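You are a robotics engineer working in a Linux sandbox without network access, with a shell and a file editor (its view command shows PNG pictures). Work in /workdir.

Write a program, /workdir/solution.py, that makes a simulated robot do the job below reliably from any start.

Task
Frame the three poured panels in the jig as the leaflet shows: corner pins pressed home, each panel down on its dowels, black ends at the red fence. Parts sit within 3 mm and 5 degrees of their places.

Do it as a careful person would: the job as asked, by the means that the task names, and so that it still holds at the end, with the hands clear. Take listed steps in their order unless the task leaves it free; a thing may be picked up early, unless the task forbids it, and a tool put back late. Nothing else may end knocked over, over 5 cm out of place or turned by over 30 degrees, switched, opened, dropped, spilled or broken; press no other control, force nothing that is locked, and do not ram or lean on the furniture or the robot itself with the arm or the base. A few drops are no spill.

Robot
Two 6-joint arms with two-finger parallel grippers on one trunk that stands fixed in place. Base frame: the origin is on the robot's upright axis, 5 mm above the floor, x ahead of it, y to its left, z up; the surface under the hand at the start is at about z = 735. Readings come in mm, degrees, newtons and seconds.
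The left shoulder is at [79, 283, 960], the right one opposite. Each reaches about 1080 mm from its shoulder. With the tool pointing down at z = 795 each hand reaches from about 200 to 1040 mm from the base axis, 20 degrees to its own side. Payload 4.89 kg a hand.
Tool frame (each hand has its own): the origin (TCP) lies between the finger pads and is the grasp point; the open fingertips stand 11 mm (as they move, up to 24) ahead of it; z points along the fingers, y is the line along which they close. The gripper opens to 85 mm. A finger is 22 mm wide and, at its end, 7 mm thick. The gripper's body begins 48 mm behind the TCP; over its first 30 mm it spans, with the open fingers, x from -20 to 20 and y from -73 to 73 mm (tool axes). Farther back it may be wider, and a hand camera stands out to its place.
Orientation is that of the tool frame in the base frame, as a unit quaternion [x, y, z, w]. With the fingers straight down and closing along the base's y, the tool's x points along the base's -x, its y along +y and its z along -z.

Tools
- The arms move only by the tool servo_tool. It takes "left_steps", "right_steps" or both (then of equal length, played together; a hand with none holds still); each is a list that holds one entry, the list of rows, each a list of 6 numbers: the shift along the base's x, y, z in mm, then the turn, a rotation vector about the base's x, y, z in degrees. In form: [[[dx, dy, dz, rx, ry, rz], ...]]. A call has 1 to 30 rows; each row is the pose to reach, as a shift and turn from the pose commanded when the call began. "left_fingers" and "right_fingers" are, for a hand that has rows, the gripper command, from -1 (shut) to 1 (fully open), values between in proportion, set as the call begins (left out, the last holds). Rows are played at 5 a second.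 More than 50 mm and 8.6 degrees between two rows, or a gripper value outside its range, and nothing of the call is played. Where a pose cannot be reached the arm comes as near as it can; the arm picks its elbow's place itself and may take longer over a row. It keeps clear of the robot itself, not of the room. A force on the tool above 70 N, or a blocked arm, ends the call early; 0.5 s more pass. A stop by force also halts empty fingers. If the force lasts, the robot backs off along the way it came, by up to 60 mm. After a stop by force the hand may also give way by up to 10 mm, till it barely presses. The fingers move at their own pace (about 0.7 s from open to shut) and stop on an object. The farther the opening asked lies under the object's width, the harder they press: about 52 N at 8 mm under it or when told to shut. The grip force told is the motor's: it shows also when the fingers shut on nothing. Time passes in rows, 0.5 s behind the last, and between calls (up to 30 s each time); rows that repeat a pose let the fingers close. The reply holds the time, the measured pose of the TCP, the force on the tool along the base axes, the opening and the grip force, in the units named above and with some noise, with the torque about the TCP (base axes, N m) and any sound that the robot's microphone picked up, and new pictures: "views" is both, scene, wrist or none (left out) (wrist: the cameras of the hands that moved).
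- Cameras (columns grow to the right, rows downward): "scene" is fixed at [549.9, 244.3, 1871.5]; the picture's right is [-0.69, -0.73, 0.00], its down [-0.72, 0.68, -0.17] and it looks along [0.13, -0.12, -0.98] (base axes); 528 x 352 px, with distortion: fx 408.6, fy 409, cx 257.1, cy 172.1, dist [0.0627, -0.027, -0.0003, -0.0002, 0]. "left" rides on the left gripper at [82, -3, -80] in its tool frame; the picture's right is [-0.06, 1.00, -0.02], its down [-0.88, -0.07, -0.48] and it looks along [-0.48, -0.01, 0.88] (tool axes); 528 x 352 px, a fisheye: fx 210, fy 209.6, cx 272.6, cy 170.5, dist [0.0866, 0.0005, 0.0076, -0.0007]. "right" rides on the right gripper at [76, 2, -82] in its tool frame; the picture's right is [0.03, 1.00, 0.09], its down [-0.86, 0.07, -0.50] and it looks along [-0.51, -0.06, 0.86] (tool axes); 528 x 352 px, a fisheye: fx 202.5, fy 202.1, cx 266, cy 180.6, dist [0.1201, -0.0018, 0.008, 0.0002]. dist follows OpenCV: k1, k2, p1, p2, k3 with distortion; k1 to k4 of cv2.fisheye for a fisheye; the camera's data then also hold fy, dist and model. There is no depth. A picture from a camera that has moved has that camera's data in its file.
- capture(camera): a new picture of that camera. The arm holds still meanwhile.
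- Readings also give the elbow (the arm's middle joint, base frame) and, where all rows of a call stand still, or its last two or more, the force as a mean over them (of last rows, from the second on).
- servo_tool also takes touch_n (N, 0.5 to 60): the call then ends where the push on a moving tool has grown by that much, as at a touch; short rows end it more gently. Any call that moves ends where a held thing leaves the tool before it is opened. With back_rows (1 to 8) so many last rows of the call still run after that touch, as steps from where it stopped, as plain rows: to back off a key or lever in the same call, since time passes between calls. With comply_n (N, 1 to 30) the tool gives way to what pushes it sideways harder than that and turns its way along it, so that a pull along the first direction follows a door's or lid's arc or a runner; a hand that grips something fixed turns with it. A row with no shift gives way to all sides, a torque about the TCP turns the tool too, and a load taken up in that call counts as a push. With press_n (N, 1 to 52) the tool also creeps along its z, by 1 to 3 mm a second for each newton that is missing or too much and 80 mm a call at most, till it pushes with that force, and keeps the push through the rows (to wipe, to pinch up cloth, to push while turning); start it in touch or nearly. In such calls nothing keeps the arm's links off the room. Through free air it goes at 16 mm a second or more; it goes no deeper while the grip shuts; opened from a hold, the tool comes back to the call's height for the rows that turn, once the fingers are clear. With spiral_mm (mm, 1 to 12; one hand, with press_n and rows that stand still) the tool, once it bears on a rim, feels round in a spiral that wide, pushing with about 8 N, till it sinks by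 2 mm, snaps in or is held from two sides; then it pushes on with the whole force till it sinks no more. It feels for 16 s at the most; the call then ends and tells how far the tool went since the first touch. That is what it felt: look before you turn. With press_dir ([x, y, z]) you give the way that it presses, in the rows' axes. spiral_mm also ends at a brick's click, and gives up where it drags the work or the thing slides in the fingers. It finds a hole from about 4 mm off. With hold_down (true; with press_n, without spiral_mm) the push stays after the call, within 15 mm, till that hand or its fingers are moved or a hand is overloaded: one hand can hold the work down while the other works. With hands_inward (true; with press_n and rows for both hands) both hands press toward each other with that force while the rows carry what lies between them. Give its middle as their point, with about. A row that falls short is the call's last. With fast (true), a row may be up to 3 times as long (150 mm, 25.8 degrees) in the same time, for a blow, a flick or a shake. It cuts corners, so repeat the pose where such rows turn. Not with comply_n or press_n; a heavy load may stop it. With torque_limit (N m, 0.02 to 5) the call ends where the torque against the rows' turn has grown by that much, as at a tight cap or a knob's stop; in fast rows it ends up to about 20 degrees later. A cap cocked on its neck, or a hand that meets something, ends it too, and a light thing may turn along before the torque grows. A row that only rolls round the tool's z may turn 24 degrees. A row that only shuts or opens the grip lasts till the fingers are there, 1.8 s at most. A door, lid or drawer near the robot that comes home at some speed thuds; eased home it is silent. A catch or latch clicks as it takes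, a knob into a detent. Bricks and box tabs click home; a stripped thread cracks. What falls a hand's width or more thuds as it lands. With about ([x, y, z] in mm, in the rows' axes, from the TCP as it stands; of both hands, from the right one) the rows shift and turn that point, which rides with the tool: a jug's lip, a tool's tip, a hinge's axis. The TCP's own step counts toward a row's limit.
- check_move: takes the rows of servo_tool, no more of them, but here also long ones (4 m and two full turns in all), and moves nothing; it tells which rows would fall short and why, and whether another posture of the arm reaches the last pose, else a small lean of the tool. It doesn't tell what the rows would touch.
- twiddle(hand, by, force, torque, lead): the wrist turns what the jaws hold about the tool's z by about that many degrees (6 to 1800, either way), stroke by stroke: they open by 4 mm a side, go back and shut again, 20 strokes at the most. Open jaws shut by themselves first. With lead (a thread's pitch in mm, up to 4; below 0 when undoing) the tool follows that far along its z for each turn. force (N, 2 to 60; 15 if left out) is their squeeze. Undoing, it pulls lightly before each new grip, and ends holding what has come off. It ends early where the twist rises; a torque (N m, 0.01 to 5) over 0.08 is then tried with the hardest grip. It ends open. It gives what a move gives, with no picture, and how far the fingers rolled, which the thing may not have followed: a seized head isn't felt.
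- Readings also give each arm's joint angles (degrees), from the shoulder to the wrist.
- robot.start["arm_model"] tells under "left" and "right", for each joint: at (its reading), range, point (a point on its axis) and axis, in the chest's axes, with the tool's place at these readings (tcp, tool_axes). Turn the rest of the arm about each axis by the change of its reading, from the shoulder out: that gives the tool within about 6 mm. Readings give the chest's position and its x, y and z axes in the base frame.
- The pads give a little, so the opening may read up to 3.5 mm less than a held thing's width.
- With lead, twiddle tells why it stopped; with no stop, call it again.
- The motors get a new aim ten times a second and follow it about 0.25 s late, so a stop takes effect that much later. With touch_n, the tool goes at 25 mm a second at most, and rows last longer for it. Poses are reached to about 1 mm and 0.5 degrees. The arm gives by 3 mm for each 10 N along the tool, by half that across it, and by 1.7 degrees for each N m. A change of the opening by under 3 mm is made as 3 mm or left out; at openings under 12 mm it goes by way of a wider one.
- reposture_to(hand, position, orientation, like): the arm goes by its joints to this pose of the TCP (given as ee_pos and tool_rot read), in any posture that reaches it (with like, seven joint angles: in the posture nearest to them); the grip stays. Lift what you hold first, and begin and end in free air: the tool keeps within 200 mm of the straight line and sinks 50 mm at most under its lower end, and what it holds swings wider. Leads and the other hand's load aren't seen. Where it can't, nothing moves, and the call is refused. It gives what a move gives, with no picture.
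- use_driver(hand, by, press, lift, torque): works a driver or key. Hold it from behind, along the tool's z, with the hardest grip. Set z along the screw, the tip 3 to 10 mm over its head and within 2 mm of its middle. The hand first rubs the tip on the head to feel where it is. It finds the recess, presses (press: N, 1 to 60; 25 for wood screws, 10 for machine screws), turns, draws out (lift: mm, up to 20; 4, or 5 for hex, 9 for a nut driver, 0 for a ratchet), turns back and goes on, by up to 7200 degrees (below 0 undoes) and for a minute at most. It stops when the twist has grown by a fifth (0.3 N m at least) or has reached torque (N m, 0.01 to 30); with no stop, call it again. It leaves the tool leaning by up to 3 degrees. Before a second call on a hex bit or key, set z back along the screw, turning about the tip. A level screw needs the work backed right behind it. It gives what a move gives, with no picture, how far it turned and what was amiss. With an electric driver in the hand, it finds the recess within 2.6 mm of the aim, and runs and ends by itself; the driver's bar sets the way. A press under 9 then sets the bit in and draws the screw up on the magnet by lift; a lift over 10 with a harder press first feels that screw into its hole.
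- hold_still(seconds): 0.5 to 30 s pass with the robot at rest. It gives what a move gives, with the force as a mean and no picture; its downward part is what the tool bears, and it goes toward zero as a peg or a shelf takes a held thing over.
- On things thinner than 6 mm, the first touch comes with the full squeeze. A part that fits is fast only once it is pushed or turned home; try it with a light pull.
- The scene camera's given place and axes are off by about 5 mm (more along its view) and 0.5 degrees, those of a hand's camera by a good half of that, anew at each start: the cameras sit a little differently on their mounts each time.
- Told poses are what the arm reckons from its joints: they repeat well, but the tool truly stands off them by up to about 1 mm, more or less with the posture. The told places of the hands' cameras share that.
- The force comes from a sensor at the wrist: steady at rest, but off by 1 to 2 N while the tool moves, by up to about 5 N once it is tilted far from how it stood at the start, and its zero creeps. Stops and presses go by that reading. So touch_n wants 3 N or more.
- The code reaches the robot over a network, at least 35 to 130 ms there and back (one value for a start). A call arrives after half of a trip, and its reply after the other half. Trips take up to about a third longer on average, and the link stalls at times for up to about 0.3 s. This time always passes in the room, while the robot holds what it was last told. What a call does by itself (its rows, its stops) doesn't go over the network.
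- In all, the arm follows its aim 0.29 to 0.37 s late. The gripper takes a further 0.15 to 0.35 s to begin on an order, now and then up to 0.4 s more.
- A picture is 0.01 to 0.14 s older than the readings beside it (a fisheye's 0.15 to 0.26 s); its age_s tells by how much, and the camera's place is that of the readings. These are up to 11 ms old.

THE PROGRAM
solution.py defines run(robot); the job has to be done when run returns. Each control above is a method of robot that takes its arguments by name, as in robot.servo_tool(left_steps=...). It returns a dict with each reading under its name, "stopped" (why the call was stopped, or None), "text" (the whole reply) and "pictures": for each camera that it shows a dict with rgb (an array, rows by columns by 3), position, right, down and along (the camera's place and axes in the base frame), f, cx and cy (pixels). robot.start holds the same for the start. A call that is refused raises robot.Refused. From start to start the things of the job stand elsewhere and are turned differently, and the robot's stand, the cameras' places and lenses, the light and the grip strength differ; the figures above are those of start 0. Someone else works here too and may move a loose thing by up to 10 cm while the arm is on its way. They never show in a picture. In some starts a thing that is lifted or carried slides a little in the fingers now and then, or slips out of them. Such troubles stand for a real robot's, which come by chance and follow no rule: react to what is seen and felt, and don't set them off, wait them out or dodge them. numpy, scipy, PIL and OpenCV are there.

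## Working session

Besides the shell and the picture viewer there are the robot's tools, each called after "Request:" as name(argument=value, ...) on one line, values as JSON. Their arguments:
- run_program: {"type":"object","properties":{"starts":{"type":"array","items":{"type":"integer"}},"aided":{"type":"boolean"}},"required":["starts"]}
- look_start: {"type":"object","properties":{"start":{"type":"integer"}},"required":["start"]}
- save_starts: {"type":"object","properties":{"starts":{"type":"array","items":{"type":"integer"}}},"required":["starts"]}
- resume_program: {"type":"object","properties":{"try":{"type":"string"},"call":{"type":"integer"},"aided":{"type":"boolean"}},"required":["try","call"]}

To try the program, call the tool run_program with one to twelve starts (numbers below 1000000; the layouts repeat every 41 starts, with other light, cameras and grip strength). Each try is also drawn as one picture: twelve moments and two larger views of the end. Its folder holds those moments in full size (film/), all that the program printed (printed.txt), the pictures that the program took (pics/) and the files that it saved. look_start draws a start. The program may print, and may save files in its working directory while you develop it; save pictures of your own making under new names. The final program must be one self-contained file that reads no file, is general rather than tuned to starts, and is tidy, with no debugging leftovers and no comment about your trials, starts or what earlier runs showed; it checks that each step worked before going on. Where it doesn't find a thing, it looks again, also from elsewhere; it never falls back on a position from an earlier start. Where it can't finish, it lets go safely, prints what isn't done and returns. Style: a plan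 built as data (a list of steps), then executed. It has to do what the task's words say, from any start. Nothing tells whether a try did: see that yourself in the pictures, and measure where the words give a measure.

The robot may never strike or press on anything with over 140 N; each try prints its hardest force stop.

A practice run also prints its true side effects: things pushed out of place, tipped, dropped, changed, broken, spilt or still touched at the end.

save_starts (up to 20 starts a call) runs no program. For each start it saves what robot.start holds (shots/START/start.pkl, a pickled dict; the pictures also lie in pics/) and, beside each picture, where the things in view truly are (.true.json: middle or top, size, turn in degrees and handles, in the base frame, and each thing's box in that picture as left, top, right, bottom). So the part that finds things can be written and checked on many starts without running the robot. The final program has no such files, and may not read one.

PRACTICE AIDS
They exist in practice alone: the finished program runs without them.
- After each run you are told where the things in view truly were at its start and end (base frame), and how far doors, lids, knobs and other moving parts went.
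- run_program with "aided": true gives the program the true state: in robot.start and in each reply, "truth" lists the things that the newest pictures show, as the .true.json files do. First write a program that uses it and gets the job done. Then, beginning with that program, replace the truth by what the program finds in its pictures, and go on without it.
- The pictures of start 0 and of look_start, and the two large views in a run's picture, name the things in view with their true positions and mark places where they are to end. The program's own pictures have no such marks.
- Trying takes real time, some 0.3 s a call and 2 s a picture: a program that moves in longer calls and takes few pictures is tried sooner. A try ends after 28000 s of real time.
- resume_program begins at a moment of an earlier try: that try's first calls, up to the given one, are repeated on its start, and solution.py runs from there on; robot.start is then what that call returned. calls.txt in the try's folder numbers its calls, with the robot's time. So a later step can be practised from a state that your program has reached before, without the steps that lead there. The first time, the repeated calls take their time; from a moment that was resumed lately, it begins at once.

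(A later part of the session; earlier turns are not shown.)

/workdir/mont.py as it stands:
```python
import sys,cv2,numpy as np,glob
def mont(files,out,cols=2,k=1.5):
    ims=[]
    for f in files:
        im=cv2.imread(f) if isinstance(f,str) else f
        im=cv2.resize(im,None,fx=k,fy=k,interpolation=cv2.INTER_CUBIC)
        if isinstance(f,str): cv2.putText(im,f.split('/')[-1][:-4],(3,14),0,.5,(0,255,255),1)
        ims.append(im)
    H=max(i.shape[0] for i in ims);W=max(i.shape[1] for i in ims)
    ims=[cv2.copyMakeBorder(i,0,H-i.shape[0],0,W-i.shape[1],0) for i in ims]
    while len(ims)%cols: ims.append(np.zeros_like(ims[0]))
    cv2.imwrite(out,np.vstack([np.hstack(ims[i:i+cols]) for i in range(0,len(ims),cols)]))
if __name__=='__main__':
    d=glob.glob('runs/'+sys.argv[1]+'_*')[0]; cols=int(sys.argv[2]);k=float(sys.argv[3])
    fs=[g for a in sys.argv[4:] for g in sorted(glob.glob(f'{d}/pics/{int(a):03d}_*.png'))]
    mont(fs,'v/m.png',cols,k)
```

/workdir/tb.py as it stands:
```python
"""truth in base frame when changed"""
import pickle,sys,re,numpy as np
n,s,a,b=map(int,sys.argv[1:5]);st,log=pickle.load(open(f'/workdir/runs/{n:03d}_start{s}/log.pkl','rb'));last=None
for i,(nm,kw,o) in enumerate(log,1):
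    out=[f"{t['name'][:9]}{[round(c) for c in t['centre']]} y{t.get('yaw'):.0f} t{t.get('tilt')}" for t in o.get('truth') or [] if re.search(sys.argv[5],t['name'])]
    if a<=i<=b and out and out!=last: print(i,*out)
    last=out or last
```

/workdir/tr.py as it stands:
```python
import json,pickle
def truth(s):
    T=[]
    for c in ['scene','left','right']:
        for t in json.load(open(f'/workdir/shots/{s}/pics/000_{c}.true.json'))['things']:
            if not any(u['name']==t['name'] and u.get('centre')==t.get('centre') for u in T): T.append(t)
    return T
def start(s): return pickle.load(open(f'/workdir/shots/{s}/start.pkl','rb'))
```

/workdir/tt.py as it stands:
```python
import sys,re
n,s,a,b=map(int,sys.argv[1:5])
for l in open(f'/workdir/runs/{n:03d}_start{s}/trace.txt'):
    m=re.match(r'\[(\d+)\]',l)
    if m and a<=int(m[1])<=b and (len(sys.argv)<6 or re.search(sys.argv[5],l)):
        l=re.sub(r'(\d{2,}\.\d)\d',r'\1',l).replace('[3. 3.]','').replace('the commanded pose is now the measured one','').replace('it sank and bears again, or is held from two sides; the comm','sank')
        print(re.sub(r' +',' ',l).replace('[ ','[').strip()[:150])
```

```bash
cd /workdir && python ok.py 022 && python tt.py 022 1021 0 160 | cut -c1-220 | tail -60
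```

```text
1003 OK  11 worst 2.0 t 659 calls 430 pink purple teal  
1004 BAD 5 worst 200.6 t 1308 calls 783 [('long frame bar', [-44.0, -70.0, 26.0], 0), ('short frame bar', [-165.0, 34.0, 26.0], 0), ('long frame bar', [-99.0, -94.0, 26.0], 0), ('short frame bar', [132.0, 6.0, 22.0], 90), ('corner pin', [-14.0, 29.0, 18.0], 90)] Not done: seat the far left pin; seat the near right pin; se
1006 BAD 7 worst 1.2 t 1808 calls 1373  Not done: seat the far right pin; seat the left panel; seat 
1007 OK  11 worst 2.0 t 804 calls 480 purple pink teal  
1011 OK  11 worst 2.2 t 872 calls 494 teal pink purple  
1019 OK  11 worst 1.7 t 673 calls 405 pink purple teal  
1021 BAD 2 worst 1.2 t 261 calls 159  Not done: seat the left short bar; seat the right short bar;
1022 OK  11 worst 1.7 t 716 calls 424 purple pink teal  
1023 BAD 3 worst 0.8 t 1933 calls 1483  Not done: seat the right short bar; seat the near left pin; 
1024 OK  11 worst 1.2 t 795 calls 489 pink purple teal  
[34] found short bar [628.0 12.5 719.6 2.51 -0.56 36.9] 0.533 True
[34] board [455.4 177.2 733.0 -85.7 0. 0. ] 0.621 [0.18, 0.62, 0.18, 0.62]
[40] found long bar [429.6 724.7 740.5 -179.2 0.74 2.38] 0.672 False
[40] found short bar [442.9 943.6 737.6 175.9 0.54 21.8] 0.842 False
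[40] found short bar [374.9 642.1 725.2 -175.4 0.07 -1.13] 0.503 True
[40] board [449.4 827.3 733.0 90.5 -0. -0. ] 0.036 [0.0, 0.0, 0.04, 0.01]
[40] STEP seat the long bar at the fence
[46] examined long bar [429.9 724.9 739.6 -179.3 -0.03 -1.01] 0.864
[46] pick long bar [34.3 -16.2 35.0 0. -10. 180. ] 1.0 True
[50] gripped 23.9 23.66
[53] jig [-0.72 -1.14 1.41 -0.07 0. -0. ] 0.936 0.97
[53] in hand [0.29 -0.44 0.39 -0.41 -0.23 0.03] [0.65] 0.833
[55] lowered 8.104 [1.38 0.17 -7.98 -0.03 -0.01 -0.15]
[56] press 10 {} [392.1 624.3 788.4] 9.0 snaps 0
[58] press 10 {'spiral_mm': 3} [392.1 622.6 781.3] 1.1 snaps 0 sank
[58] spiralled 1.004
[58] pressed 1.004
[67] jig [0.7 1.62 0.12 0.09 -0. -0. ] 0.895 0.986
[67] inspected [-0.53 -0.13 0.82 0.26 -0.07 -0.89] [0.82, 0.72, 0.82, 0.81, 0.83, 0.8]
[67] STEP seat the far long bar
[73] found long bar [429.0 796.5 739.5 -179.4 0.2 1.61] 0.865 False
[79] examined long bar [429.4 797.0 739.7 -179.3 -0.08 -1.03] 0.885
[79] pick long bar [34.3 -16.2 35.0 0. -10. 180. ] 1.0 True
[83] gripped 23.6 23.66
[86] jig [0.31 -0.38 1.15 -0.2 -0. -0. ] 0.857 0.894
[86] in hand [-0.31 -0.31 0.01 -0.15 -0.01 0.02] [0.59] 1.0
[88] lowered 3.382 [0.26 0.08 -3.39 -0.05 -0.59 -0.14]
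[89] press 10 {} [474.6 433.6 784.1] 7.5 snaps 0
[91] press 10 {'spiral_mm': 3} [477.8 434.6 780.3] 0.9 snaps 0 sank
[91] spiralled -0.418
[91] pressed -0.418
[100] jig [-1.06 -0.55 0.73 0.49 0. -0. ] 0.755 0.835
[100] inspected [-0.2 0.18 0.72 -0.09 -0.1 -1.27] [0.74, 0.38, 0.74, 0.74, 0.75, 0.73]
[100] STEP seat the left short bar
[106] examined short bar [371.8 641.0 722.5 -174.9 0.23 -3.91] 0.528
[106] SETBACK there is no room to take the short bar
[107] STEP seat the left short bar
[113] examined short bar [372.5 641.1 722.5 -174.9 0.26 -3.26] 0.497
[113] SETBACK there is no room to take the short bar
[114] STEP seat the left short bar
[120] examined short bar [371.6 641.3 722.6 -174.9 0.2 -4.59] 0.495
[120] SETBACK there is no room to take the short bar
[121] STEP seat the left short bar
[127] examined short bar [372.0 641.6 722.4 4.92 -0.04 4.73] 0.524
[127] SETBACK there is no room to take the short bar
[128] STEP seat the left short bar
[134] examined short bar [372.4 641.2 723.0 4.93 -0.01 3.59] 0.513
[134] pick short bar [-71.8 12.0 37.0 175.2 -8.82 -151.6] 222.62 False
[137] touched 17.87
[137] SETBACK the fingers met something beside the short bar
[138] STEP seat the left short bar
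[144] examined short bar [371.5 641.0 722.2 -174.9 0.2 -4.09] 0.509
[144] SETBACK there is no room to take the short bar
[145] STEP seat the left short bar
[151] examined short bar [372.2 641.6 722.5 -174.9 0.26 -5.33] 0.481
[151] SETBACK there is no room to take the short bar
[152] STEP seat the left short bar
[158] examined short bar [372. 641.5 722.9 4.92 -0.02 4.6 ] 0.514
[158] SETBACK there is no room to take the short bar
[159] real 290.03 cpu 40.62
```

```bash
cd /workdir && cat src/c_fit.py
```

```text
# ---------------------------------------------------------------- the kit's shapes, fitted to edges

TOP, FOOT, RIM = range(3)


def mirrored(low, high, axes="x"):
    """A box and its mirror images."""
    signs = itertools.product(*[(1, -1) if axis in axes else (1,) for axis in "xyz"])
    return [(np.multiply(low, sign), np.multiply(high, sign)) for sign in signs]


class Shape:
    """A part made of boxes and drilled holes, with points along its level edges."""

    def __init__(self, boxes, holes=(), scale=1.0):
        self.boxes = np.sort(np.array(boxes, float), axis=1) * scale
        self.holes = np.array(holes, float).reshape(-1, 3) * scale
        self.low, self.high = self.boxes[:, 0].min(0), self.boxes[:, 1].max(0)
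        rows = [(*(hole + HOLE_RADIUS * scale * level(a)), *level(a), RIM, 0)
                for hole in self.holes for a in range(0, 360, 30)]
        for (low, high), axis, side in itertools.product(self.boxes, (0, 1), (-1, 1)):
            outward, along = np.eye(3)[axis] * side, np.eye(3)[1 - axis]
            for t in np.linspace(low @ along + 2.5, high @ along - 2.5, max(2, int((high - low) @ along / 4))):
                point = t * along + abs(outward) * (high if side > 0 else low)
                for kind, z, rise in ((TOP, high[2], low[2] - high[2]), (FOOT, low[2], high[2] - low[2])):
                    if self.distance(point + 0.3 * outward + (z + 0.3 * np.sign(rise)) * UP) > 0.1:
                        rows.append((*(point + (z - BEVEL * (kind == TOP)) * UP), *outward, kind, rise))
        rows = np.array(rows)
        self.points, self.outward, self.kind, self.rise = rows[:, :3], rows[:, 3:6], rows[:, 6], rows[:, 7]

    def distance(self, points):
        """Distance of points from the part; below zero inside it."""
        points = np.asarray(points)[..., None, :]
        beyond = np.maximum(self.boxes[:, 0] - points, points - self.boxes[:, 1])
        return (np.linalg.norm(np.maximum(beyond, 0), axis=-1) + np.minimum(beyond.max(-1), 0)).min(-1)

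    def covers(self, x, y):
        return np.any([(x > low[0]) & (x <= high[0]) & (y > low[1]) & (y <= high[1]) for low, high in self.boxes], 0)

    def outline(self, eye, pixel):
        """Edge points in sight of the eye, the ways outward and along, and how brightness changes outward.

        Light comes from above, so sides and holes are darker than tops and than the ground."""
        sight = eye - self.points
        facing = (sight * self.outward).sum(1)
        narrow = abs(self.rise) * facing / (sight ** 2).sum(1) < 4 * pixel
        keep = np.where(facing > 0, ~((self.kind == TOP) & narrow), self.kind != FOOT)
        keep &= ~ray_hits(self.points + 0.3 * self.outward + (0.3 + BEVEL) * UP, eye, self.boxes)
        rising = np.where(self.kind == TOP, -1.0 * (facing > 0), 1.0)
        return self.points[keep], self.outward[keep], np.cross(UP, self.outward[keep]), rising[keep]


# The kit at its nominal size; the actual size is measured on the jig. The jig's origin is the middle
# of its plate's top, with the red fence toward -y. A part's origin is the middle of its underside,
# with x along it; a long bar's ledge lies toward +y, a panel's black end toward -x.
BEVEL, HOLE_RADIUS = 0.5, 2.9
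KIT = {
    "jig": dict(boxes=[((-149, -116, -12.3), (149, 116, 0)), ((-60, -113.8, 0), (60, -102.8, 6)),
                       *mirrored((96, 102.8, 0), (146.7, 113.8, 6), "xy"),
                       *mirrored((136, 62.8, 0), (146.7, 102.8, 6), "xy"),
                       *mirrored((70.3, 38.5, 0), (100.3, 49.6, 5.8), "xy")]),
    "long bar": dict(boxes=[((-112.3, -26, 0), (112.3, -4.2, 18)), ((-111, -4.2, 0), (111, 26.3, 7)),
                            *mirrored((112.3, -26, 0), (135, -4.2, 9))],
                     holes=[(-124, -15, 8.5), (124, -15, 8.5)]),
    "short bar": dict(boxes=[((-79.5, -10.9, 0), (79.5, 10.9, 18)), *mirrored((79.5, -10.9, 9), (102, 10.9, 18))],
                      holes=[(-91, 0, 17.5), (91, 0, 17.5)]),
    "bar on its side": dict(boxes=[((-79.5, -9, 0), (79.5, 9, 21.8)), *mirrored((79.5, 0, 0), (102, 9, 21.8))]),
    "bar on its back": dict(boxes=[((-79.5, -10.9, 0), (79.5, 10.9, 18)), *mirrored((79.5, -10.9, 0), (102, 10.9, 9))],
                            holes=[(-91, 0, 8.5), (91, 0, 8.5)]),
    "panel": dict(boxes=[((-70, -25, 0), (70, 25, 18))]),
    "board": dict(boxes=[((-130, -150, 0), (130, 150, 6)), ((-103, -133, 6), (103, -107, 25))],
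                  holes=[(x, -120, 24.5) for x in (-90, -30, 30, 90)]),
}


class PinShape:
    """A corner pin: its origin is the middle of its head, and x runs toward its tip."""

    def __init__(self, scale):
        self.half_head, self.radius, self.tip, self.shank = np.array([4.2, 6.5, 19.8, 2.7]) * scale
        self.low = np.array([-self.half_head, -self.radius, -self.radius])
        self.high = np.array([self.tip, self.radius, self.radius])
        self.boxes = np.array([[self.low, -self.low],
                               [(0, -self.shank, -self.shank), (self.tip, self.shank, self.shank)]])
        self.solids = np.array([[(x, *(high[1] * level(angle)[:2])) for x in (low[0], high[0])
                                 for angle in range(0, 360, 20)] for low, high in self.boxes])

    def distance(self, points):
        x, r = points[..., 0], np.hypot(points[..., 1], points[..., 2])
        return np.minimum(np.maximum(abs(x) - self.half_head, r - self.radius),
                          np.maximum(np.maximum(x - self.tip, -x), r - self.shank))

    def outline(self, eye, pixel):
        """As Shape.outline: the pin's silhouette against the lighter ground."""
        axis, sight = np.eye(3)[0], unit(eye)
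        side = unit(np.cross(axis, sight))
        rows = [(x * axis + sign * r * side, sign * side, axis) for sign in (-1, 1)
                for r, stretch in ((self.radius, np.linspace(-0.7, 0.7, 6) * self.half_head),
                                   (self.shank, np.linspace(0.4, 0.9, 10) * self.tip)) for x in stretch]
        for x, r, end in ((-self.half_head, self.radius, -1), (self.half_head, self.radius, 1),
                          (self.tip, self.shank - 0.5, 1)):
            for angle in np.arange(0, 2 * np.pi, 1 / r):
                radial = np.array([0, np.cos(angle), np.sin(angle)])
                if (radial @ sight) * end * (eye[0] - x) < 0 and abs(radial @ side) < 0.85:
                    rows.append((x * axis + r * radial, unit(radial + end * axis), np.cross(axis, radial)))
        points, outward, along = (np.array(column) for column in zip(*rows))
        beside = (points + 1.5 * outward)[:, None] + np.arange(-20, 20, 1.5)[:, None] * unit(eye - points)[:, None]
        keep = self.distance(beside).min(1) > 0.3
        return points[keep], outward[keep], along[keep], np.ones(keep.sum())


class Edges:
    """The edges of a posed shape that a picture can show, and the picture's contrast across them."""

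    STEP = 0.25

    def __init__(self, view, camera, shape, T, reach, blockers):
        eye = camera[:3, 3]
        points, outward, along, rising = shape.outline(apply(np.linalg.inv(T), eye), 1 / view.focal[0])
        keep = sample(view.clear, view.project(apply(T, points), camera)) > 0.9
        for other in blockers:
            into = inverse(other.pose)
            beside = apply(into @ T, points + 1.5 * outward + BEVEL * UP * np.where(rising > 0, 4, -1)[:, None])
            keep &= ~ray_hits(beside, apply(into, eye), other.shape.boxes)
        self.points, rising = points[keep], rising[keep, None]

        def seen(shift):
            return view.project(apply(T, self.points + shift), camera)

        self.at = seen(0.0)
        along = unit(seen(0.1 * along[keep]) - self.at)
        self.across = along[:, ::-1] * (1, -1)
        self.across *= np.sign(((seen(0.1 * outward[keep]) - self.at) * self.across).sum(1))[:, None]
        self.offsets = np.arange(-reach, reach + 0.01, self.STEP)
        across, along = self.across[:, None], along[:, None]
        line = self.at[:, None] + self.offsets[:, None] * across
        image = view.light[..., 2:].copy() if isinstance(shape, PinShape) else view.light   # brass is dark in blue
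        outer, inner = (sum(sample(image, line + side * across + k * along) for k in (-1, 0, 1)) / 3
                        for side in (0.7, -0.7))
        step = outer - inner
        contrast = np.where(rising == 0, np.sqrt((step ** 2).mean(-1)), rising * step.mean(-1))
        self.contrast = contrast / (2 * outer.mean((1, 2))[:, None] + 14)

    def peaks(self):
        """Where the contrast peaks, in pixels across each edge, and how far to trust that."""
        top = self.contrast.max(1, keepdims=True)
        best = self.offsets[self.contrast.argmax(1)]
        share = np.maximum(self.contrast - 0.8 * top, 0) * (abs(self.offsets - best[:, None]) < 1.5)
        offset = (share * self.offsets).sum(1) / (share.sum(1) + 1e-9)
        return offset, np.clip((top[:, 0] - 0.03) / 0.07, 0, 1) * (abs(best) < self.offsets[-1])


@dataclass
class Fit:
    x: np.ndarray           # the parameters found
    support: float          # share of the edges in sight that the pictures confirm
    ends: float             # the same for the edges that fix the first parameter: the place along a part

    @property
    def score(self):
        return 0.6 * self.support + 0.4 * self.ends


def fit_edges(shape, views, placing, spread, search=0.0, blockers=()):
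    """Fit parameters so that the shape's edges lie on those in the pictures.

    placing(x, view) gives the camera's and the shape's pose; spread is how far each parameter is
    expected to be off. The first three are scanned over search mm before all are refined."""
    spread = np.asarray(spread, float)
    x = np.zeros(len(spread))

    def linearise(reach):
        edges, slopes = [], []
        for view in views:
            camera, T = placing(x, view)
            found = Edges(view, camera, shape, T, reach, blockers)
            moved = [placing(x + 0.01 * axis, view) for axis in np.eye(len(x))]
            slopes.append(np.stack([((view.project(apply(T, found.points), camera) - found.at)
                                     * found.across).sum(1) / 0.01 for camera, T in moved], 1))
            edges.append(found)
        return edges, np.concatenate(slopes)

    def peaks(edges):
        return (np.concatenate(column) for column in zip(*(found.peaks() for found in edges)))

    if np.any(search):
        reach = np.ceil(2.5 * np.max(search))
        edges, slope = linearise(reach)
        if len(slope):
            contrast = np.tanh(np.maximum(np.concatenate([found.contrast for found in edges]), 0) / 0.15)
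            trials = np.array(list(itertools.product(np.linspace(-1, 1, 15), repeat=3))) * search
            trials[:, 2] = np.degrees(trials[:, 2] / shape.high[0])
            index = np.rint((trials @ slope[:, :3].T + reach) / Edges.STEP).astype(int)
            gain = contrast[np.arange(len(slope)), index.clip(0, contrast.shape[1] - 1)].sum(1)
            x[:3] = trials[np.argmax(gain - 0.3 * ((trials / spread[:3]) ** 2).sum(1))]
    for reach in (4, 3, 2, 2):
        edges, slope = linearise(reach)
        offset, trust = peaks(edges)
        step = np.zeros(len(x))
        for _ in range(6):
            weight = trust / (1 + ((offset - slope @ step) / (reach / 4)) ** 2)
            step = np.linalg.solve(slope.T @ (weight[:, None] * slope) + np.diag(spread ** -2),
                                   slope.T @ (weight * offset) - x / spread ** 2)
        x = x + step
    confirmed = trust * (abs(offset - slope @ step) < 0.8)
    telling = abs(slope[:, 0]) > abs(slope[:, 1])
    return Fit(x, confirmed.sum() / max(len(confirmed), 30), confirmed[telling].sum() / max(telling.sum(), 5))


def nudged(T, x):
    """A pose moved in its own axes by x, y, yaw, z, roll and pitch."""
    return T @ pose((x[0], x[1], x[3]), turn((x[4], x[5], x[2])))


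def fit_pose(shape, T, views, spread, search=0.0, blockers=()):
    fit = fit_edges(shape, views, lambda x, view: (view.pose, nudged(T, x)), spread, search, blockers)
    return nudged(T, fit.x), fit


def fit_jig_and_mount(shape, T, scale, views, search, blockers):
    """The jig's pose, the kit's size and the error of the camera's mount, from pictures of the jig."""
    def unpack(x):
        return nudged(T, [*x[:4], 0, 0]), scale + x[4] / 100, pose(x[5:8], turn(x[8:]))

    def placing(x, view):
        jig, size, mount_error = unpack(x)
        return view.told @ mount_error, jig @ np.diag([size, size, size, 1])

    fit = fit_edges(shape, views, placing, [10, 10, 5, 10, 5, 3, 3, 3, 0.5, 0.5, 0.5], search, blockers)
    return (*unpack(fit.x), fit)
```

```bash
cd /workdir && cat src/d_find.py; cat pp.py dev.py
```

```text
# ---------------------------------------------------------------- finding things by their colours

# Hue ranges in the plane of log(red / green) and log(blue / green), and the least strength of each.
HUES = {"green": (148, 242, 0.2), "teal": (140, 190, 0.25), "purple": (44, 100, 0.2),
        "pink": (-12, 40, 0.2), "red": (-32, 32, 0.38), "wood": (-100, -4, 0.1)}
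PANEL_COLOURS = ("teal", "pink", "purple")


def ramp(value, low, high):
    return np.clip((value - low) / (high - low), 0, 1)


def median(tints):
    return np.median(tints.real) + 1j * np.median(tints.imag)


class Chart:
    """A picture redrawn as if seen square onto the x-y plane of a pose."""

    def __init__(self, view, T, half, step):
        self.pose, self.step, self.eye = T, step, view.eye
        marks = np.arange(-(half // step), half // step + 1) * step
        self.points = apply(T, np.stack(np.meshgrid(marks, marks, [0.0]), -1)[:, :, 0])
        pixels = view.project(self.points)
        self.rgb, self.seen = sample(view.rgb, pixels), sample(view.clear, pixels) > 0.9
        red, green, blue = np.log(self.rgb + 6).transpose(2, 0, 1)
        self.tint = (red - green) + 1j * (blue - green)
        self.peak = np.percentile(view.rgb.max(-1), 97) + 1
        self.brightness = self.rgb.max(-1) / self.peak

    def colour(self, name):
        low, high, strength = HUES[name]
        inside = (high - low) / 2 - abs(wrap(np.angle(self.tint, deg=True) - (low + high) / 2))
        return self.seen * ramp(inside, -3, 3) * ramp(abs(self.tint), strength, 1.6 * strength)

    def white(self):
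        return self.seen * ramp(abs(self.tint), 0.3, 0.15) * ramp(self.brightness, 0.45, 0.75)

    def brown(self):
        """Grows with how red and dark wood is: the bars stand out from the pale boards."""
        redness = ramp(np.angle(self.tint, deg=True), -85, -25)
        darkness = ramp(self.rgb[..., 1] / self.peak, 0.9, 0.3)
        warm = np.maximum(self.colour("wood"), self.seen * (self.tint.real > 0.1 + 4 * abs(self.tint.imag)))
        return warm * (0.7 * redness + 0.3 * darkness)

    def painted(self):
        """What is neither wood nor mat."""
        mat, lightness = self.colour("green") > 0.5, np.log(self.brightness + 0.03)
        if not mat.any():
            return self.seen * (1 - self.colour("wood"))
        odd = np.hypot(abs(self.tint - median(self.tint[mat])) / 0.3, (lightness - np.median(lightness[mat])) / 0.7)
        return self.seen * ramp(odd, 0.7, 1.2) * (1 - self.colour("wood"))

    def small_spots(self, values):
        """How far the values rise above their surroundings, leaving out whatever is long or wide."""
        values, reach = cv2.GaussianBlur(np.float32(values), (0, 0), 0.7), int(30 / self.step)
        strokes = [cv2.ellipse(np.zeros((2 * reach + 1,) * 2, np.uint8), (reach, reach), (reach, 0), angle, 0, 360, 1)
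                   for angle in range(0, 180, 10)]
        return self.seen * (values - np.max([cv2.morphologyEx(values, cv2.MORPH_OPEN, s) for s in strokes], 0))

    def brass(self):
        yellow = np.maximum(self.tint.real / 2 - self.tint.imag, 0.25)
        return ramp(self.small_spots(yellow), 0.03, 0.35)

    def glints(self):
        return ramp(self.small_spots(np.log(self.rgb[..., 0] + 40)), 0.12, 0.4) * self.colour("wood")

    def silhouette(self, solids):
        """The part of a level chart that these convex solids cover."""
        mask = np.zeros(self.seen.shape, np.uint8)
        for corners in solids:
            sight = corners - self.eye
            marks = self.eye + sight * (self.pose[2, 3] - self.eye[2]) / sight[:, 2:] - self.points[0, 0]
            cv2.fillConvexPoly(mask, cv2.convexHull(np.int32(marks[:, :2] / self.step * 16)), 1, shift=4)
        return mask.astype(bool)

    def on_mat(self):
        green = ndimage.binary_opening((self.colour("green") > 0.9) & (self.tint.real < -0.3), iterations=3)
        hull = np.zeros(green.shape, np.uint8)
        if green.any():
            cv2.fillConvexPoly(hull, cv2.convexHull(cv2.findNonZero(np.uint8(green))), 1)
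        return hull


def matches(chart, zones, yaws, apart, rate=lambda means: means.prod(0)):
    """Poses and scores of a pattern on the chart, the best first.

    The pattern's zones are each a map over the chart and a test of x and y; rate scores their means."""
    marks = np.arange(-(240 // chart.step), 240 // chart.step + 1) * chart.step
    grid = marks + 1j * marks[:, None]
    best, best_yaw = np.zeros((2, *chart.seen.shape))
    for yaw in yaws:
        local, means = grid * np.exp(-1j * np.radians(yaw)), []
        for values, test in zones:
            zone = test(local.real, local.imag)
            used = abs(marks) <= abs(marks[zone.any(0) | zone.any(1)]).max()
            kernel = np.float32(zone[used][:, used] / zone.sum())
            means.append(cv2.filter2D(np.float32(values), -1, kernel, borderType=cv2.BORDER_CONSTANT))
        score = rate(np.array(means))
        best_yaw[score > best] = yaw
        best = np.maximum(best, score)
    while best.max() > 1e-4:
        at = np.unravel_index(best.argmax(), best.shape)
        yield pose(chart.points[at], chart.pose[:3, :3] @ turn(UP * best_yaw[at])), best[at]
        best[np.linalg.norm(chart.points - chart.points[at], axis=-1) < apart] = 0


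def box(half_x, low_y, high_y, middle_x=0.0):
    return lambda x, y: (abs(x - middle_x) < half_x) & (y > low_y) & (y < high_y)


def band(shape, inner, outer):
    """The zone between a shape's outline at two magnifications."""
    return lambda x, y: shape.covers(x / outer, y / outer) & ~shape.covers(x / inner, y / inner)


def spot_jig(views, middle, half):
    """Likely poses of the empty jig: a white plate with a red fence along one side."""
    charts = [Chart(view, pose(middle), half, 5) for view in views]
    white = np.max([chart.white() for chart in charts], 0)
    red = np.max([chart.colour("red") for chart in charts], 0)
    green = np.max([chart.colour("green") for chart in charts], 0)
    zones = [(white, box(135, -95, 105)), (white, box(135, -95, 105)), (red, box(60, -120, -97)),
             (1 - red, box(60, -145, -126)), (green, band(Shape(**KIT["jig"]), 1, 1.18))]
    return matches(charts[0], zones, range(0, 360, 5), 100)


def spot_moved_jig(view, shape, T):
    """Likely poses of the jig, with whatever parts it holds, after it was pushed away from this pose."""
    def uncovered(x, y):
        return shape.covers(x, y) & (shape.distance(np.stack([x, y, np.full_like(x, 12)], -1)) > 0)

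    chart = Chart(view, T, 380, 4)
    green = chart.colour("green")
    bare = chart.seen * (1 - green) * (1 - chart.colour("wood"))
    zones = [(bare, uncovered), (1 - green, band(shape, 0.88, 1)), (green, band(shape, 1, 1.12))]
    return matches(chart, zones, range(-45, 46, 3), 15)


def spot_leaflet(views, jig):
    """Likely poses of the leaflet's foot: a long edge between the mat and white paper with print on it."""
    charts = [Chart(view, pose(jig[:3, 3] - 12 * UP), 650, 5) for view in views]
    off_jig = (abs(apply(inverse(jig), charts[0].points)[..., :2]) > (170, 135)).any(-1)
    white = np.max([chart.white() for chart in charts], 0) * off_jig
    green = np.max([chart.colour("green") for chart in charts], 0)
    ink = np.max([chart.colour("purple") for chart in charts], 0)
    zones = [(green, box(200, -20, -2)), (1 - green, box(200, 2, 20)), (white, box(200, 2, 50)),
             (ndimage.maximum_filter(ink, 25), box(200, 30, 150))]
    return ((foot, score) for foot, score in matches(charts[0], zones, range(0, 360, 3), 120)
            if apply(inverse(foot), jig[:3, 3])[1] < -120)


def card_on(foot):
    """The plane of the leaflet, which leans back from its foot."""
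    return foot @ pose(axes=turn([60, 0, 0]))


def read_leaflet(view, foot):
    """The panels' colours from left to right in the drawing from above, and where that drawing is."""
    chart = Chart(view, card_on(foot) @ pose((80, 130, 0)), 210, 3)
    paper = chart.seen & (chart.brightness >= np.percentile(chart.brightness, 80))
    chart.tint -= median(chart.tint[paper])
    dark = ramp(chart.brightness / np.median(chart.brightness[paper]), 0.75, 0.5) * (1 - chart.colour("green"))
    readings = []
    for order in itertools.permutations(PANEL_COLOURS):
        zones = [(chart.colour(name), box(9, -18, 26, x)) for name, x in zip(order, (-31, 0, 31))]
        zones += [(dark, box(58, 30, 44)), (dark, box(58, -44, -30))]
        T, score = next(matches(chart, zones, (-3, 0, 3), 50), (chart.pose, 0.0))
        readings.append((score, order, T[:3, 3]))
    (second, _, _), (score, order, place) = sorted(readings, key=lambda reading: reading[0])[-2:]
    trace("leaflet", order, score, second)
    return (order, place) if score > max(0.04, 3 * second) else (None, None)


def searched(charts, half):
    """Where to search: the charts' middle, and in a wide search only on the mat."""
    near = (abs(charts[0].points - charts[0].pose[:3, 3]) <= half).all(-1)
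    return near & np.any([chart.on_mat() for chart in charts], 0) if half > 150 else near


def spot_blocks(views, kind, shape, middle, half):
    """Likely poses of bars or panels lying at the height of middle: patches that stand out on all four sides."""
    rise = 0.75 * shape.high[2]
    charts = [Chart(view, pose(middle + rise * UP), half + shape.high[0], 2.5) for view in views]
    seen = np.sum([chart.seen for chart in charts], 0)
    values = np.sum([chart.painted() if kind == "panel" else chart.brown() for chart in charts], 0) / (seen + 1e-6)
    (length, width), body = shape.high[:2], shape.boxes[0, 1, 0]
    tests = [lambda x, y: shape.covers(x, y), box(body, width + 3, width + 11), box(body, -width - 11, -width - 3),
             box(5, -width, width, length + 8), box(5, -width, width, -length - 8)]
    allowed = searched(charts, half)
    found = matches(charts[0], [(values, test) for test in tests], range(0, 360 if kind == "long bar" else 180, 3),
                    width + 12, lambda means: allowed * np.maximum(means[0] - means[1:], 0).prod(0) ** 0.25)
    return ((shifted(T, -rise * UP), score) for T, score in found)


def spot_board(views, shape, middle):
    """Likely poses of the board with the pins' rack, either way round."""
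    charts = [Chart(view, pose(middle + 6 * UP), 350, 4) for view in views]
    green = np.max([chart.colour("green") for chart in charts], 0)
    wood = np.max([chart.colour("wood") for chart in charts], 0)
    zones = [(wood, band(shape, 0.87, 1)), (green, band(shape, 1, 1.136)), (1 - green, shape.covers)]
    return (T @ flat_pose(-6 * UP, yaw) for T, _ in matches(charts[0], zones, range(0, 180, 3), 8) for yaw in (0, 180))


def measure_block(kind, shape, T, views, search, blockers=()):
    """The pose of a bar or panel near T, which may lie askew or farther along, and how well it is borne out."""
    def best(guesses, *known):
        fits = [fit_pose(shape, guess, views, [12, 8, 4, 5, 6, 3], search, blockers) for guess in guesses]
        return max([*known, *fits], key=lambda found: found[1].score)

    roll = 17 if kind == "short bar" else 8
    askew = [nudged(T, [0, 0, 0, 0, angle, 0]) for angle in (roll, -roll)]
    T, fit = best([T])
    if fit.support > 0.3 and fit.score < 0.75:
        T, fit = best(askew, (T, fit))
    for _ in range(2):
        if fit.support > 0.3 and fit.score < 0.75 and kind == "panel":
            T, fit = best([T @ pose((x, 0, 0)) for x in range(-48, 49, 16)], (T, fit))
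    mark = max(paint(shape, T, views).values()) / 0.12 if kind == "panel" else holes_seen(shape, T, views)
    return T, (fit.score if kind == "panel" else fit.support) * (0.4 + 0.6 * min(mark, 1))


def holes_seen(shape, T, views):
    """How plainly (0 to 1) a thing shows its drilled holes."""
    rings = apply(T, shape.holes[:, None] + np.array([0 * UP, *(7 * level(angle) for angle in range(0, 360, 45))]))
    shades = np.concatenate([sample(view.rgb, view.project(rings))[view.shows(rings).all(1)] for view in views])
    if not len(shades):
        return 0.5 if len(shape.holes) else 0.8
    return ramp(shades[:, 0, 0] / (np.median(shades[:, 1:, 0], 1) + 1), 0.92, 0.75).mean()


def spot_hole(view, place, hidden):
    """The middle of the drilled hole near this place, unless the given solids hide it."""
    chart = Chart(view, pose(place), 12, 0.3)
    shade = np.log(chart.rgb[..., 0] + 15)
    dark = ramp(np.median(shade) - shade, 0.1, 0.5)
    dark[~chart.seen | ndimage.binary_dilation(chart.silhouette(hidden), iterations=4)] = 0.4
    radius = np.linalg.norm(chart.points - place, axis=-1)
    disc, ring = (cv2.filter2D(dark, -1, zone / zone.sum()) for zone in (radius < 2.8, abs(radius - 4.3) < 1.1))
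    score = (disc - ring) * (radius < 5)
    trace("hole", chart.points[score >= 0.85 * score.max()].mean(0) - place, score.max())
    return chart.points[score >= 0.85 * score.max()].mean(0) if score.max() > 0.25 else place


def faces(shape, T, views):
    """Charts of a panel's top, and x along the panel for each of their points (NaN off the panel)."""
    charts = [Chart(view, T @ pose(shape.high[2] * UP), shape.high[0] - 4, 2) for view in views]
    x, y, _ = apply(inverse(T), charts[0].points).transpose(2, 0, 1)
    return charts, np.where(abs(y) < shape.high[1] - 5, x, np.nan)


def paint(shape, T, views):
    """The share of a panel's top that each colour takes."""
    charts, x = faces(shape, T, views)
    return {name: max(chart.colour(name)[np.isfinite(x)].mean() for chart in charts) for name in PANEL_COLOURS}


def end_shades(shape, T, views):
    """How light and vivid a panel's two ends look, each in the picture that shows it with the least glare."""
    charts, x = faces(shape, T, views)
    shades = [np.where(chart.seen, chart.brightness + 2 * np.ptp(chart.rgb, axis=-1) / chart.peak, 3)
              for chart in charts]
    return np.array([min(np.percentile(shade[end * x > 0.72 * shape.high[0]], 30) for shade in shades)
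                     for end in (-1, 1)])


def spot_pins(views, middle, half):
    """Likely places of pins at about the height of middle."""
    charts = [Chart(view, pose(middle), half + 50, 2) for view in views]
    brass = np.array([cv2.GaussianBlur(np.minimum(chart.brass() + chart.glints(), 1), (0, 0), 1.2) for chart in charts])
    values = (brass.max(0) + brass.mean(0)) / 2
    zones = [(values, lambda x, y: np.hypot(x, y) < 8), (values, lambda x, y: abs(np.hypot(x, y) - 35) < 15)]
    return matches(charts[0], zones, [0], 19, lambda means: searched(charts, half) * (means[0] - 1.5 * means[1]))


def measure_pin(shape, place, views):
    """The pose of the pin whose outline best covers the brass near this place, and how well it does."""
    charts = [Chart(view, pose(place), 50, 0.8) for view in views]
    maps = [np.maximum(chart.brass(), chart.glints()) for chart in charts]

    def placed(x):
        return pose(x[:3], turn(UP * x[3]) @ turn([0, x[4], 0]))

    def outlines(x):
        solids = shape.solids[:1] if x[4] == 90 else shape.solids       # a standing pin may hide its shank
        return [chart.silhouette(apply(placed(x), solids)) for chart in charts]

    def gain(x):
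        return sum((values[inside] - 0.45).sum() for values, inside in zip(maps, outlines(x)))

    def climb(x, steps):
        best, ways = gain(x), np.diag([1, 1, 1.5, 5, 4])[:3 if abs(x[4]) == 90 else 5]
        for step, way, sign in itertools.product(steps, ways, (-1, 1)):
            trial = x + step * way * sign
            if (trial[4] == x[4] or abs(trial[4]) < 22) and (value := gain(trial)) > best:
                x, best = trial, value
        return x

    guesses = [np.r_[place - 4 * level(yaw), yaw, 0] for yaw in range(0, 360, 40)]
    guesses += [np.r_[place + rise * UP, 0, pitch] for rise, pitch in ((0, 90), (18, 90), (0, -90))]
    rough = sorted((climb(guess, (3, 3, 2)) for guess in guesses), key=gain)
    x = max((climb(guess, (2, 1, 1, 1, 0.5, 0.5)) for guess in rough[-3:]), key=gain)
    quality = [values[inside].mean() - values[ndimage.binary_dilation(inside, iterations=8) & ~inside].mean()
               for values, inside in zip(maps, outlines(x)) if inside.any()]
    return placed(x), np.sum(quality) / len(views)
from dev import *
n,s=map(int,sys.argv[1:3]);V=views(n,s);ims=[]
for k in map(int,sys.argv[3:]):
    k=max(j for j in V if j<=k);im=V[k].raw[10:300,90:440].copy();cv2.putText(im,str(k),(3,15),0,0.5,(0,255,255));ims.append(im)
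while len(ims)>4 and len(ims)%4: ims.append(ims[0]*0)
cv2.imwrite('o.png',np.vstack([np.hstack(ims[i:i+4]) for i in range(0,len(ims),4)]))
import glob,pickle,sys,time
for _f in sorted(glob.glob('/workdir/src/[a-z]_*.py')): exec(compile(open(_f).read(),_f,'exec'))
from mont import mont
import tr
np.set_printoptions(precision=2,suppress=True,linewidth=200)
def desc(T): return np.r_[T[:3,3],turn_of(T)]
def start_views(s):
    st=tr.start(s);V={}
    for c in('scene','left','right'):
        tool=None if c=='scene' else pose(st[c+'_ee_pos'],Rotation.from_quat(st[c+'_tool_rot']).as_matrix())
        V[c]=View(st['pictures'][c],tool)
    return V

exec(open('/workdir/hook.py').read())
class _P(list):
    def append(s,x): print(x)
TRACE=_P()
def load(n,s):
    d=f'/workdir/runs/{int(n):03d}_start{s}';st,log=pickle.load(open(d+'/log.pkl','rb'))
    files=sorted(glob.glob(d+'/pics/*.png'),key=lambda f:int(f.split('/')[-1].split('_')[0]));files=[f for f in files if not f.split('/')[-1].startswith('000')]
    k=0
    for _,_,o in log:
        for c,p in o['pictures'].items():
            if k<len(files): p['rgb']=cv2.imread(files[k])[...,::-1].copy();p['file']=files[k]
            k+=1
    if k!=len(files): print('PICS',k,len(files))
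    return st,log
class End(Exception): pass
class Replay:
    Refused=KeyError
    def __init__(s,n,start,upto=10**9): s.start,s.log=load(n,start);s.i=0;s.upto=upto;LOG.clear()
    def __getattr__(s,name):
        def call(**kw):
            if s.i>=min(len(s.log),s.upto) or s.log[s.i][0]!=name: raise End(s.i)
            s.i+=1;LOG.append(0);return s.log[s.i-1][2]
        return call
def cal(n,s):
    r=raw(n,s,'calibrated');r=[x for x in r if x[0]<40]
    return r[-1][2:5] if r else (None,1,np.eye(4))
def views(n,s):
    st,log=load(n,s);C=raw(n,s,'calibrated');V={};o0=st
    for i,(name,kw,o) in enumerate(log):
        if 'left_ee_pos' in o: o0=o
        for c in ('left','right'):
          if c in o['pictures'] and 'rgb' in o['pictures'][c]:
            ME=([np.eye(4)]+[r[4] for r in C if r[0]<=i+1])[-1]
            v=V[i+1]=View(o['pictures'][c],pose(o0[c+'_ee_pos'],Rotation.from_quat(o0[c+'_tool_rot']).as_matrix()),o0[c+'_grip_width'],ME);v.truth=o.get('truth');v.raw=o['pictures'][c]['rgb'][...,::-1].copy()
    return V
def bgr(x): return np.uint8(np.clip(x,0,255))[...,::-1].copy()
def true_pose(t,sc):
    n=t['name'];c=np.array(t['centre'])
    if 'corner' in n: return c
    return flat_pose(c-UP*9*sc,t['yaw']+(90 if 'poured' in n else 0))
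def raw(n,s,key=None): return [r for r in pickle.load(open(f'/workdir/runs/{n:03d}_start{s}/raw.pkl','rb')) if key in(None,r[1])]
def runs(*ns): return [(n,int(d.split('start')[1].split('/')[0])) for n in ns for d in sorted(glob.glob(f'/workdir/runs/{n:03d}_start*/raw.pkl'))]
NAME={'long bar':'long','short bar':'short','panel':'poured','pin':'corner','jig':'jig'}
def nearest(v,kind,p): return min([t for t in v.truth if NAME[kind] in t['name']],key=lambda t:np.linalg.norm(t['centre']-p),default=None)
def shape_of(kind,sc): return PinShape(sc) if kind=='pin' else Shape(**KIT[kind],scale=sc)
def assembly_of(k,sc):
    seats=[st.arguments[0] for st in PLAN if st.action is Job.fill][:k]
    members=[(KIT['jig'],pose())]+[(KIT[x.kind],x.poses(1.0)[0]) for x in seats if x.kind in KIT]
    return Shape(*([apply(T, item) for sizes, T in members for item in sizes.get(key, ())] for key in ("boxes", "holes")), sc)
def overlay(v,items,c,half=(110,75),z=3):
    im=cv2.resize(v.raw,None,fx=z,fy=z,interpolation=cv2.INTER_CUBIC)
    for sh,T,col in items:
        for p in Edges(v,v.pose,sh,T,2,()).at: cv2.circle(im,tuple(np.int32((p+.5)*z)),1,col,-1)
    c=v.project(c)*z;return cv2.getRectSubPix(im,(2*half[0]*z,2*half[1]*z),(float(c[0]),float(c[1])))
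def aims():
    C=pickle.load(open('/workdir/aims.pkl','rb'))
    for c in C:
        v=View.__new__(View);v.__dict__=c['view'];v.rgb=cv2.GaussianBlur(np.float32(v.raw[...,::-1]),(0,0),0.6);v.light=255*(v.rgb/255)**1.8;c['view']=v
    return C
```

```bash
cd /workdir && python tt.py 022 1023 20 330 'found|examined|STEP|SETBACK|pick|touched' | cut -c1-200 | head -50; python tb.py 022 1023 0 260 'short' | cut -c1-200 | head -30
```

```text
[28] STEP take stock of the parts
[34] found panel purple [696.5 81.2 737.3 23.7 0.62 0.24] 0.843 False
[34] found panel teal [642.7 284.9 734.5 172.8 0.51 0.95] 0.8 False
[34] found panel pink [654.3 200.0 736.6 169.9 -0.47 -1.77] 0.667 False
[34] found short bar [629.9 414.3 734.1 168.3 0.19 -17.5] 0.572 True
[40] found long bar [611.0 743.1 735.9 164.8 -0.43 -1.31] 0.623 False
[40] found short bar [599.7 955.1 736.9 166.3 0.38 3.24] 0.734 False
[40] STEP seat the long bar at the fence
[46] examined long bar [610.5 743.2 735.5 164.9 -0.12 -0.7 ] 0.899
[46] pick long bar [-51.9 -15.8 34.8 180. -10. 180. ] 10.2 True
[67] STEP seat the far long bar
[73] found long bar [658.1 820.2 735.3 169.6 0.39 1.29] 0.75 False
[79] examined long bar [658.4 821.1 735.8 169.6 -0.09 -0.65] 0.91
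[79] pick long bar [33.5 -15.8 34.8 0. -10. 180. ] 1.0 True
[85] SETBACK stopped in row 5 (left hand): the held thing left the tool;
[89] STEP seat the far long bar
[95] found long bar [656.0 823.0 736.0 169.6 0.22 2.15] 0.791 False
[101] examined long bar [656.2 824.0 735.5 169.6 -0.09 -0.74] 0.874
[101] pick long bar [33.5 -15.8 34.8 0. -10. 180. ] 1.0 True
[122] STEP seat the left short bar
[128] examined short bar [630.3 422.4 730.2 168.8 -0.1 -17.5] 0.554
[128] pick short bar [26.3 12.4 37.2 170.3 -17.5 -150.5 ] 204.2 False
[131] touched 3.02
[131] SETBACK the fingers met something beside the short bar
[132] STEP seat the left short bar
[138] examined short bar [629.2 422.2 730.1 168.8 -0.2 -21.5] 0.399
[150] examined short bar [599.0 956.4 735.8 166.2 0.11 1.86] 0.757
[150] pick short bar [12.4 0. 33.2 0. -10. 180. ] 1.0 True
[173] STEP seat the right short bar
[227] found short bar [472.0 52.1 731.3 173.6 -0.46 -38.2] 0.506 True
[233] examined short bar [470.9 54.0 731.0 173.9 -0.09 -58.9] 0.248
[275] found short bar [486.5 51.0 733.3 174.3 0.63 -41.3] 0.494 True
[281] examined short bar [491.4 58.3 736.5 174.4 0.77 -8.21] 0.266
1 short fra[599, 958, 745] y-13 t0 short fra[650, 894, 745] y-12 t0
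78 short fra[599, 958, 745] y-13 t0 short fra[680, 887, 745] y-12 t0
154 short fra[599, 958, 745] y-14 t0 short fra[680, 887, 745] y-12 t0
156 short fra[478, 559, 765] y79 t2 short fra[680, 887, 745] y-12 t0
158 short fra[475, 558, 763] y79 t2 short fra[680, 887, 745] y-12 t0
159 short fra[475, 558, 762] y79 t2 short fra[680, 887, 745] y-12 t0
160 short fra[478, 557, 763] y79 t2 short fra[680, 887, 745] y-12 t0
161 short fra[478, 558, 758] y79 t2 short fra[680, 887, 745] y-12 t0
162 short fra[478, 558, 754] y79 t1 short fra[680, 887, 745] y-12 t0
163 short fra[478, 558, 755] y79 t1 short fra[680, 887, 745] y-12 t0
164 short fra[477, 558, 752] y79 t0 short fra[680, 887, 745] y-12 t0
165 short fra[477, 558, 754] y79 t1 short fra[680, 887, 745] y-12 t0
166 short fra[477, 558, 752] y79 t0 short fra[680, 887, 745] y-12 t0
```

```bash
cd /workdir && python tt.py 022 1004 0 330 | cut -c1-170 | head -130
```

```text
[0] STEP park the idle arm
[4] STEP find the jig
[7] jig [754.9 -48.6 746.9 146.4 -0.04 0. ] 0.62 0.97
[7] STEP read the leaflet
[10] foot [889.9 -213.6 734.9 -141. 0. 0. ] 0.777
[13] leaflet ('teal', 'pink', 'purple') 0.288 0.001
[13] STEP measure the jig
[28] calibrated [755.4 -42.1 750.3 146.2 -0.04 0. ] 0.957 [2.67 3.42 -4.56 0.14 0.18 -0.11] 0.911 left
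[28] by view [0.93 0.88 0.96 0.99 0.81]
[28] STEP take stock of the parts
[34] found panel purple [541.2 -278. 746.3 152.2 1.13 -1.41] 0.907 False
[34] found panel teal [586.6 -202.5 748.5 127.8 1.23 2.96] 0.665 False
[34] found panel pink [434.4 -381.8 741.8 137.6 -0.01 -1.45] 0.6 False
[34] found short bar [631.6 -187.7 729.4 -39.5 -0.82 -7.81] 0.547 True
[34] found short bar [407.3 -177.6 743.5 -129.2 0.61 9.09] 0.542 True
[34] board [528.1 -247.4 738.8 -129.2 0. -0. ] 0.847 [0.0, 0.85, 0.0, 0.85]
[40] found long bar [926.8 211.3 746.9 132.9 -1.46 3.13] 0.838 False
[40] found long bar [868. 138.7 749.2 139.3 -1.71 5.84] 0.544 False
[40] found short bar [1010.1 280.5 744.4 139.7 0.06 -2.01] 0.825 False
[40] board [946.8 195.7 738.8 49.7 0. 0. ] 0.0 [0.0, 0.0, 0.0, 0.0]
[40] STEP seat the long bar at the fence
[46] examined long bar [868.5 140.2 744.8 139.4 0.15 0.99] 0.893
[46] pick long bar [30.1 -14.4 34.1 0. -10. 180. ] 1.0 True
[50] gripped 21.1 21.09
[53] jig [-0.08 -0.51 0.39 0.03 0. -0. ] 0.823 0.772
[53] in hand [0.01 -0.67 -0.18 -0.13 -0.04 0.01] [0.79] 0.913
[55] lowered 0.08 [0.11 -0.29 -0.06 0.16 -0.12 0.22]
[56] press 10 {} [778.6 46.8 784.6] 7.9 snaps 0
[56] pressed -0.32
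[65] jig [0.27 0.24 0.05 -0.02 0. -0. ] 0.846 0.988
[65] inspected [-0.4 0.11 0.48 0.08 0.02 -0.71] [0.85, 0.85, 0.84, 0.85, 0.85, 0.83]
[65] STEP seat the far long bar
[71] examined long bar [927.1 212.9 744.9 132.5 0.09 0.94] 0.911
[71] pick long bar [-30.1 -14.4 34.1 180. -10. 180. ] 1.0 True
[75] gripped 21.1 21.09
[77] SETBACK stopped in row 6 (left hand): the held thing left the tool;
[81] STEP seat the far long bar
[87] found long bar [929.9 210.7 746.7 132.4 -0.84 2.79] 0.903 False
[93] examined long bar [929.9 212.1 745.1 132.2 0.1 0.68] 0.892
[93] pick long bar [-30.1 -14.4 34.1 180. -10. 180. ] 1.0 True
[97] gripped 21.1 21.09
[100] jig [0.11 -0.09 0.44 0.08 0. 0. ] 0.833 0.707
[100] in hand [-0.6 -0.19 -0.16 0.11 -0.04 0. ] [0.72] 0.847
[102] lowered 0.346 [-0.33 -0.35 -0.41 -0.03 0.04 -0.17]
[103] press 10 {} [682.9 -98.5 784.7] 8.3 snaps 0
[103] pressed 0.046
[112] jig [-0.33 0.81 0.28 -0.08 0. 0. ] 0.797 0.974
[112] inspected [0.22 0.38 0.91 0.12 -0.05 -1.05] [0.8, 0.8, 0.8, 0.8, 0.79, 0.77]
[112] STEP seat the left short bar
[118] examined short bar [632.3 -187.6 729.9 -39.2 -0.08 -2.98] 0.211
[130] examined short bar [413.8 -170.6 748.5 -129.3 -0.09 9.71] 0.106
[142] examined short bar [1009.8 280.8 745.2 139.8 0.14 1.7 ] 0.911
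[142] pick short bar [64.6 0. 31.1 0. 0. 180. ] 134.18 False
[146] gripped 21.1 21.09
[157] examined short bar [755.0 -42.5 750.8 146.2 -0.05 0.78] 0.952
[157] change arms
[180] calibrated [756.0 -42.7 750.4 146.5 -0.04 0. ] 0.96 [3.47 -2.43 -2.3 -0.63 -0.2 -0.49] 0.86 right
[180] by view [0.94 0.79 0.86 0.78 0.92]
[186] examined short bar [755.1 -42.8 751.3 146.5 -0. 1.76] 0.947
[186] pick short bar [11.0 0. 32.7 0. -10. 180. ] 1.0 True
[190] gripped 21.1 21.13
[193] jig [1.75 -0.21 0.26 0.1 -0. 0. ] 0.747 0.625
[193] in hand [-0.06 -0.48 -0. -0.13 -0. 0.01] [0.29] 0.0
[195] lowered 9.731 [1.16 -3.16 -9.68 -0.2 -0.04 0.16]
[197] slid 9.731
[198] press 10 {} [848.3 -115.8 792.3] 11.4 snaps 0
[200] press 10 {'spiral_mm': 3} [848.4 -117.4 784. ] 0.1 snaps 0 it sank and bears again, or is held from two sides; the com
[200] spiralled 1.331
[200] pressed 1.331
[209] jig [-1.03 1.03 0.31 0. -0. 0. ] 0.692 0.576
[209] inspected [-0.41 0.15 0.36 0.31 -0.01 -0.15] [0.82, 0.82, 0.8, 0.81, 0.52, 0.33]
[209] STEP seat the right short bar
[209] change arms
[232] calibrated [755.5 -42.2 748.2 146.2 -0.04 0. ] 0.957 [3.22 2.91 -1.86 0.23 0.05 0.06] 0.849 left
[232] by view [0.87 0.77 0.9 0.94 0.85]
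[238] found short bar [994.1 234.9 741.6 137.0 0.61 1.89] 0.93 False
[244] examined short bar [991.3 235.8 745.0 137.2 0.21 2.17] 0.826
[244] pick short bar [-6.47 0. 33.5 180. -20. 180. ] 11.0 True
[248] gripped 21.1 21.06
[251] jig [0.65 0.65 0.38 0.01 -0. 0. ] 0.888 0.833
[251] in hand [-2.31 0.24 -0.06 -0.01 -0.02 -0. ] [0.53] 0.636
[253] lowered 8.585 [2.99 2.25 -8.05 -0.23 -0.09 0.01]
[255] slid 2.985
[256] press 10 {} [654.8 19.8 785.2] 8.9 snaps 0
[258] press 10 {'spiral_mm': 3} [652.7 21.8 785.2] -0.1 snaps 0 sank
[258] spiralled 2.985
[258] pressed 2.985
[263] jig [2.33 0.89 0.67 -0.23 0. -0. ] 0.854 0.709
[263] in hand [-0.14 -0.01 -0.08 0.15 -0.02 0. ] [0.53] 0.909
[265] lowered 8.304 [2.69 1.55 -7.86 -0.1 -0.16 -0.05]
[267] slid 2.704
[268] press 10 {} [652.4 20.7 784.9] 8.8 snaps 0
[270] press 10 {'spiral_mm': 3} [651.2 21.9 784.8] -0.5 snaps 0 sank
[270] spiralled 2.504
[270] pressed 2.504
[272] SETBACK the short bar does not go into its seat
[279] STEP seat the right short bar
[285] examined short bar [991.9 234.9 745.4 137.8 -0.07 2.42] 0.767
[285] pick short bar [-6.47 0. 33.5 180. -20. 180. ] 11.0 True
[289] gripped 21.1 21.06
[292] jig [1.46 1.36 0.36 -0.36 0. -0. ] 0.839 0.772
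[292] in hand [-2.21 0.31 -0.1 -0.09 -0.05 -0.01] [0.66] 1.0
[294] lowered 10.88 [3.63 2.1 -10.1 -0.29 -0.75 -0.08]
[296] slid 9.108
[297] press 10 {} [652. 21.6 789.6] 9.5 snaps 0
[299] press 10 {'spiral_mm': 3} [650.2 20.1 784.9] 0.4 snaps 0 sank
[299] spiralled 3.108
[299] pressed 3.108
[304] jig [-0.37 0.17 0.33 -0.06 0. -0. ] 0.868 0.778
[304] in hand [-0.47 -0.5 0.03 0.42 0.02 0.01] [0.44] 0.545
[306] lowered 12.05 [3.86 1.75 -11.4 -0.41 -0.34 0.21]
[308] slid 7.835
[309] press 10 {} [651.8 21.1 789.5] 8.4 snaps 0
[311] press 10 {'spiral_mm': 3} [651.4 20.3 784.5] 0.4 snaps 0 sank
[311] spiralled 2.735
[311] pressed 2.735
[313] SETBACK the short bar does not go into its seat
[320] STEP seat the right short bar
[326] examined short bar [993.8 234.1 744.3 138.7 -0.16 0.01] 0.911
[326] pick short bar [5.73 -0. 32.7 180. -10. 180. ] 9.371 True
[330] gripped 21.1 21.06
```

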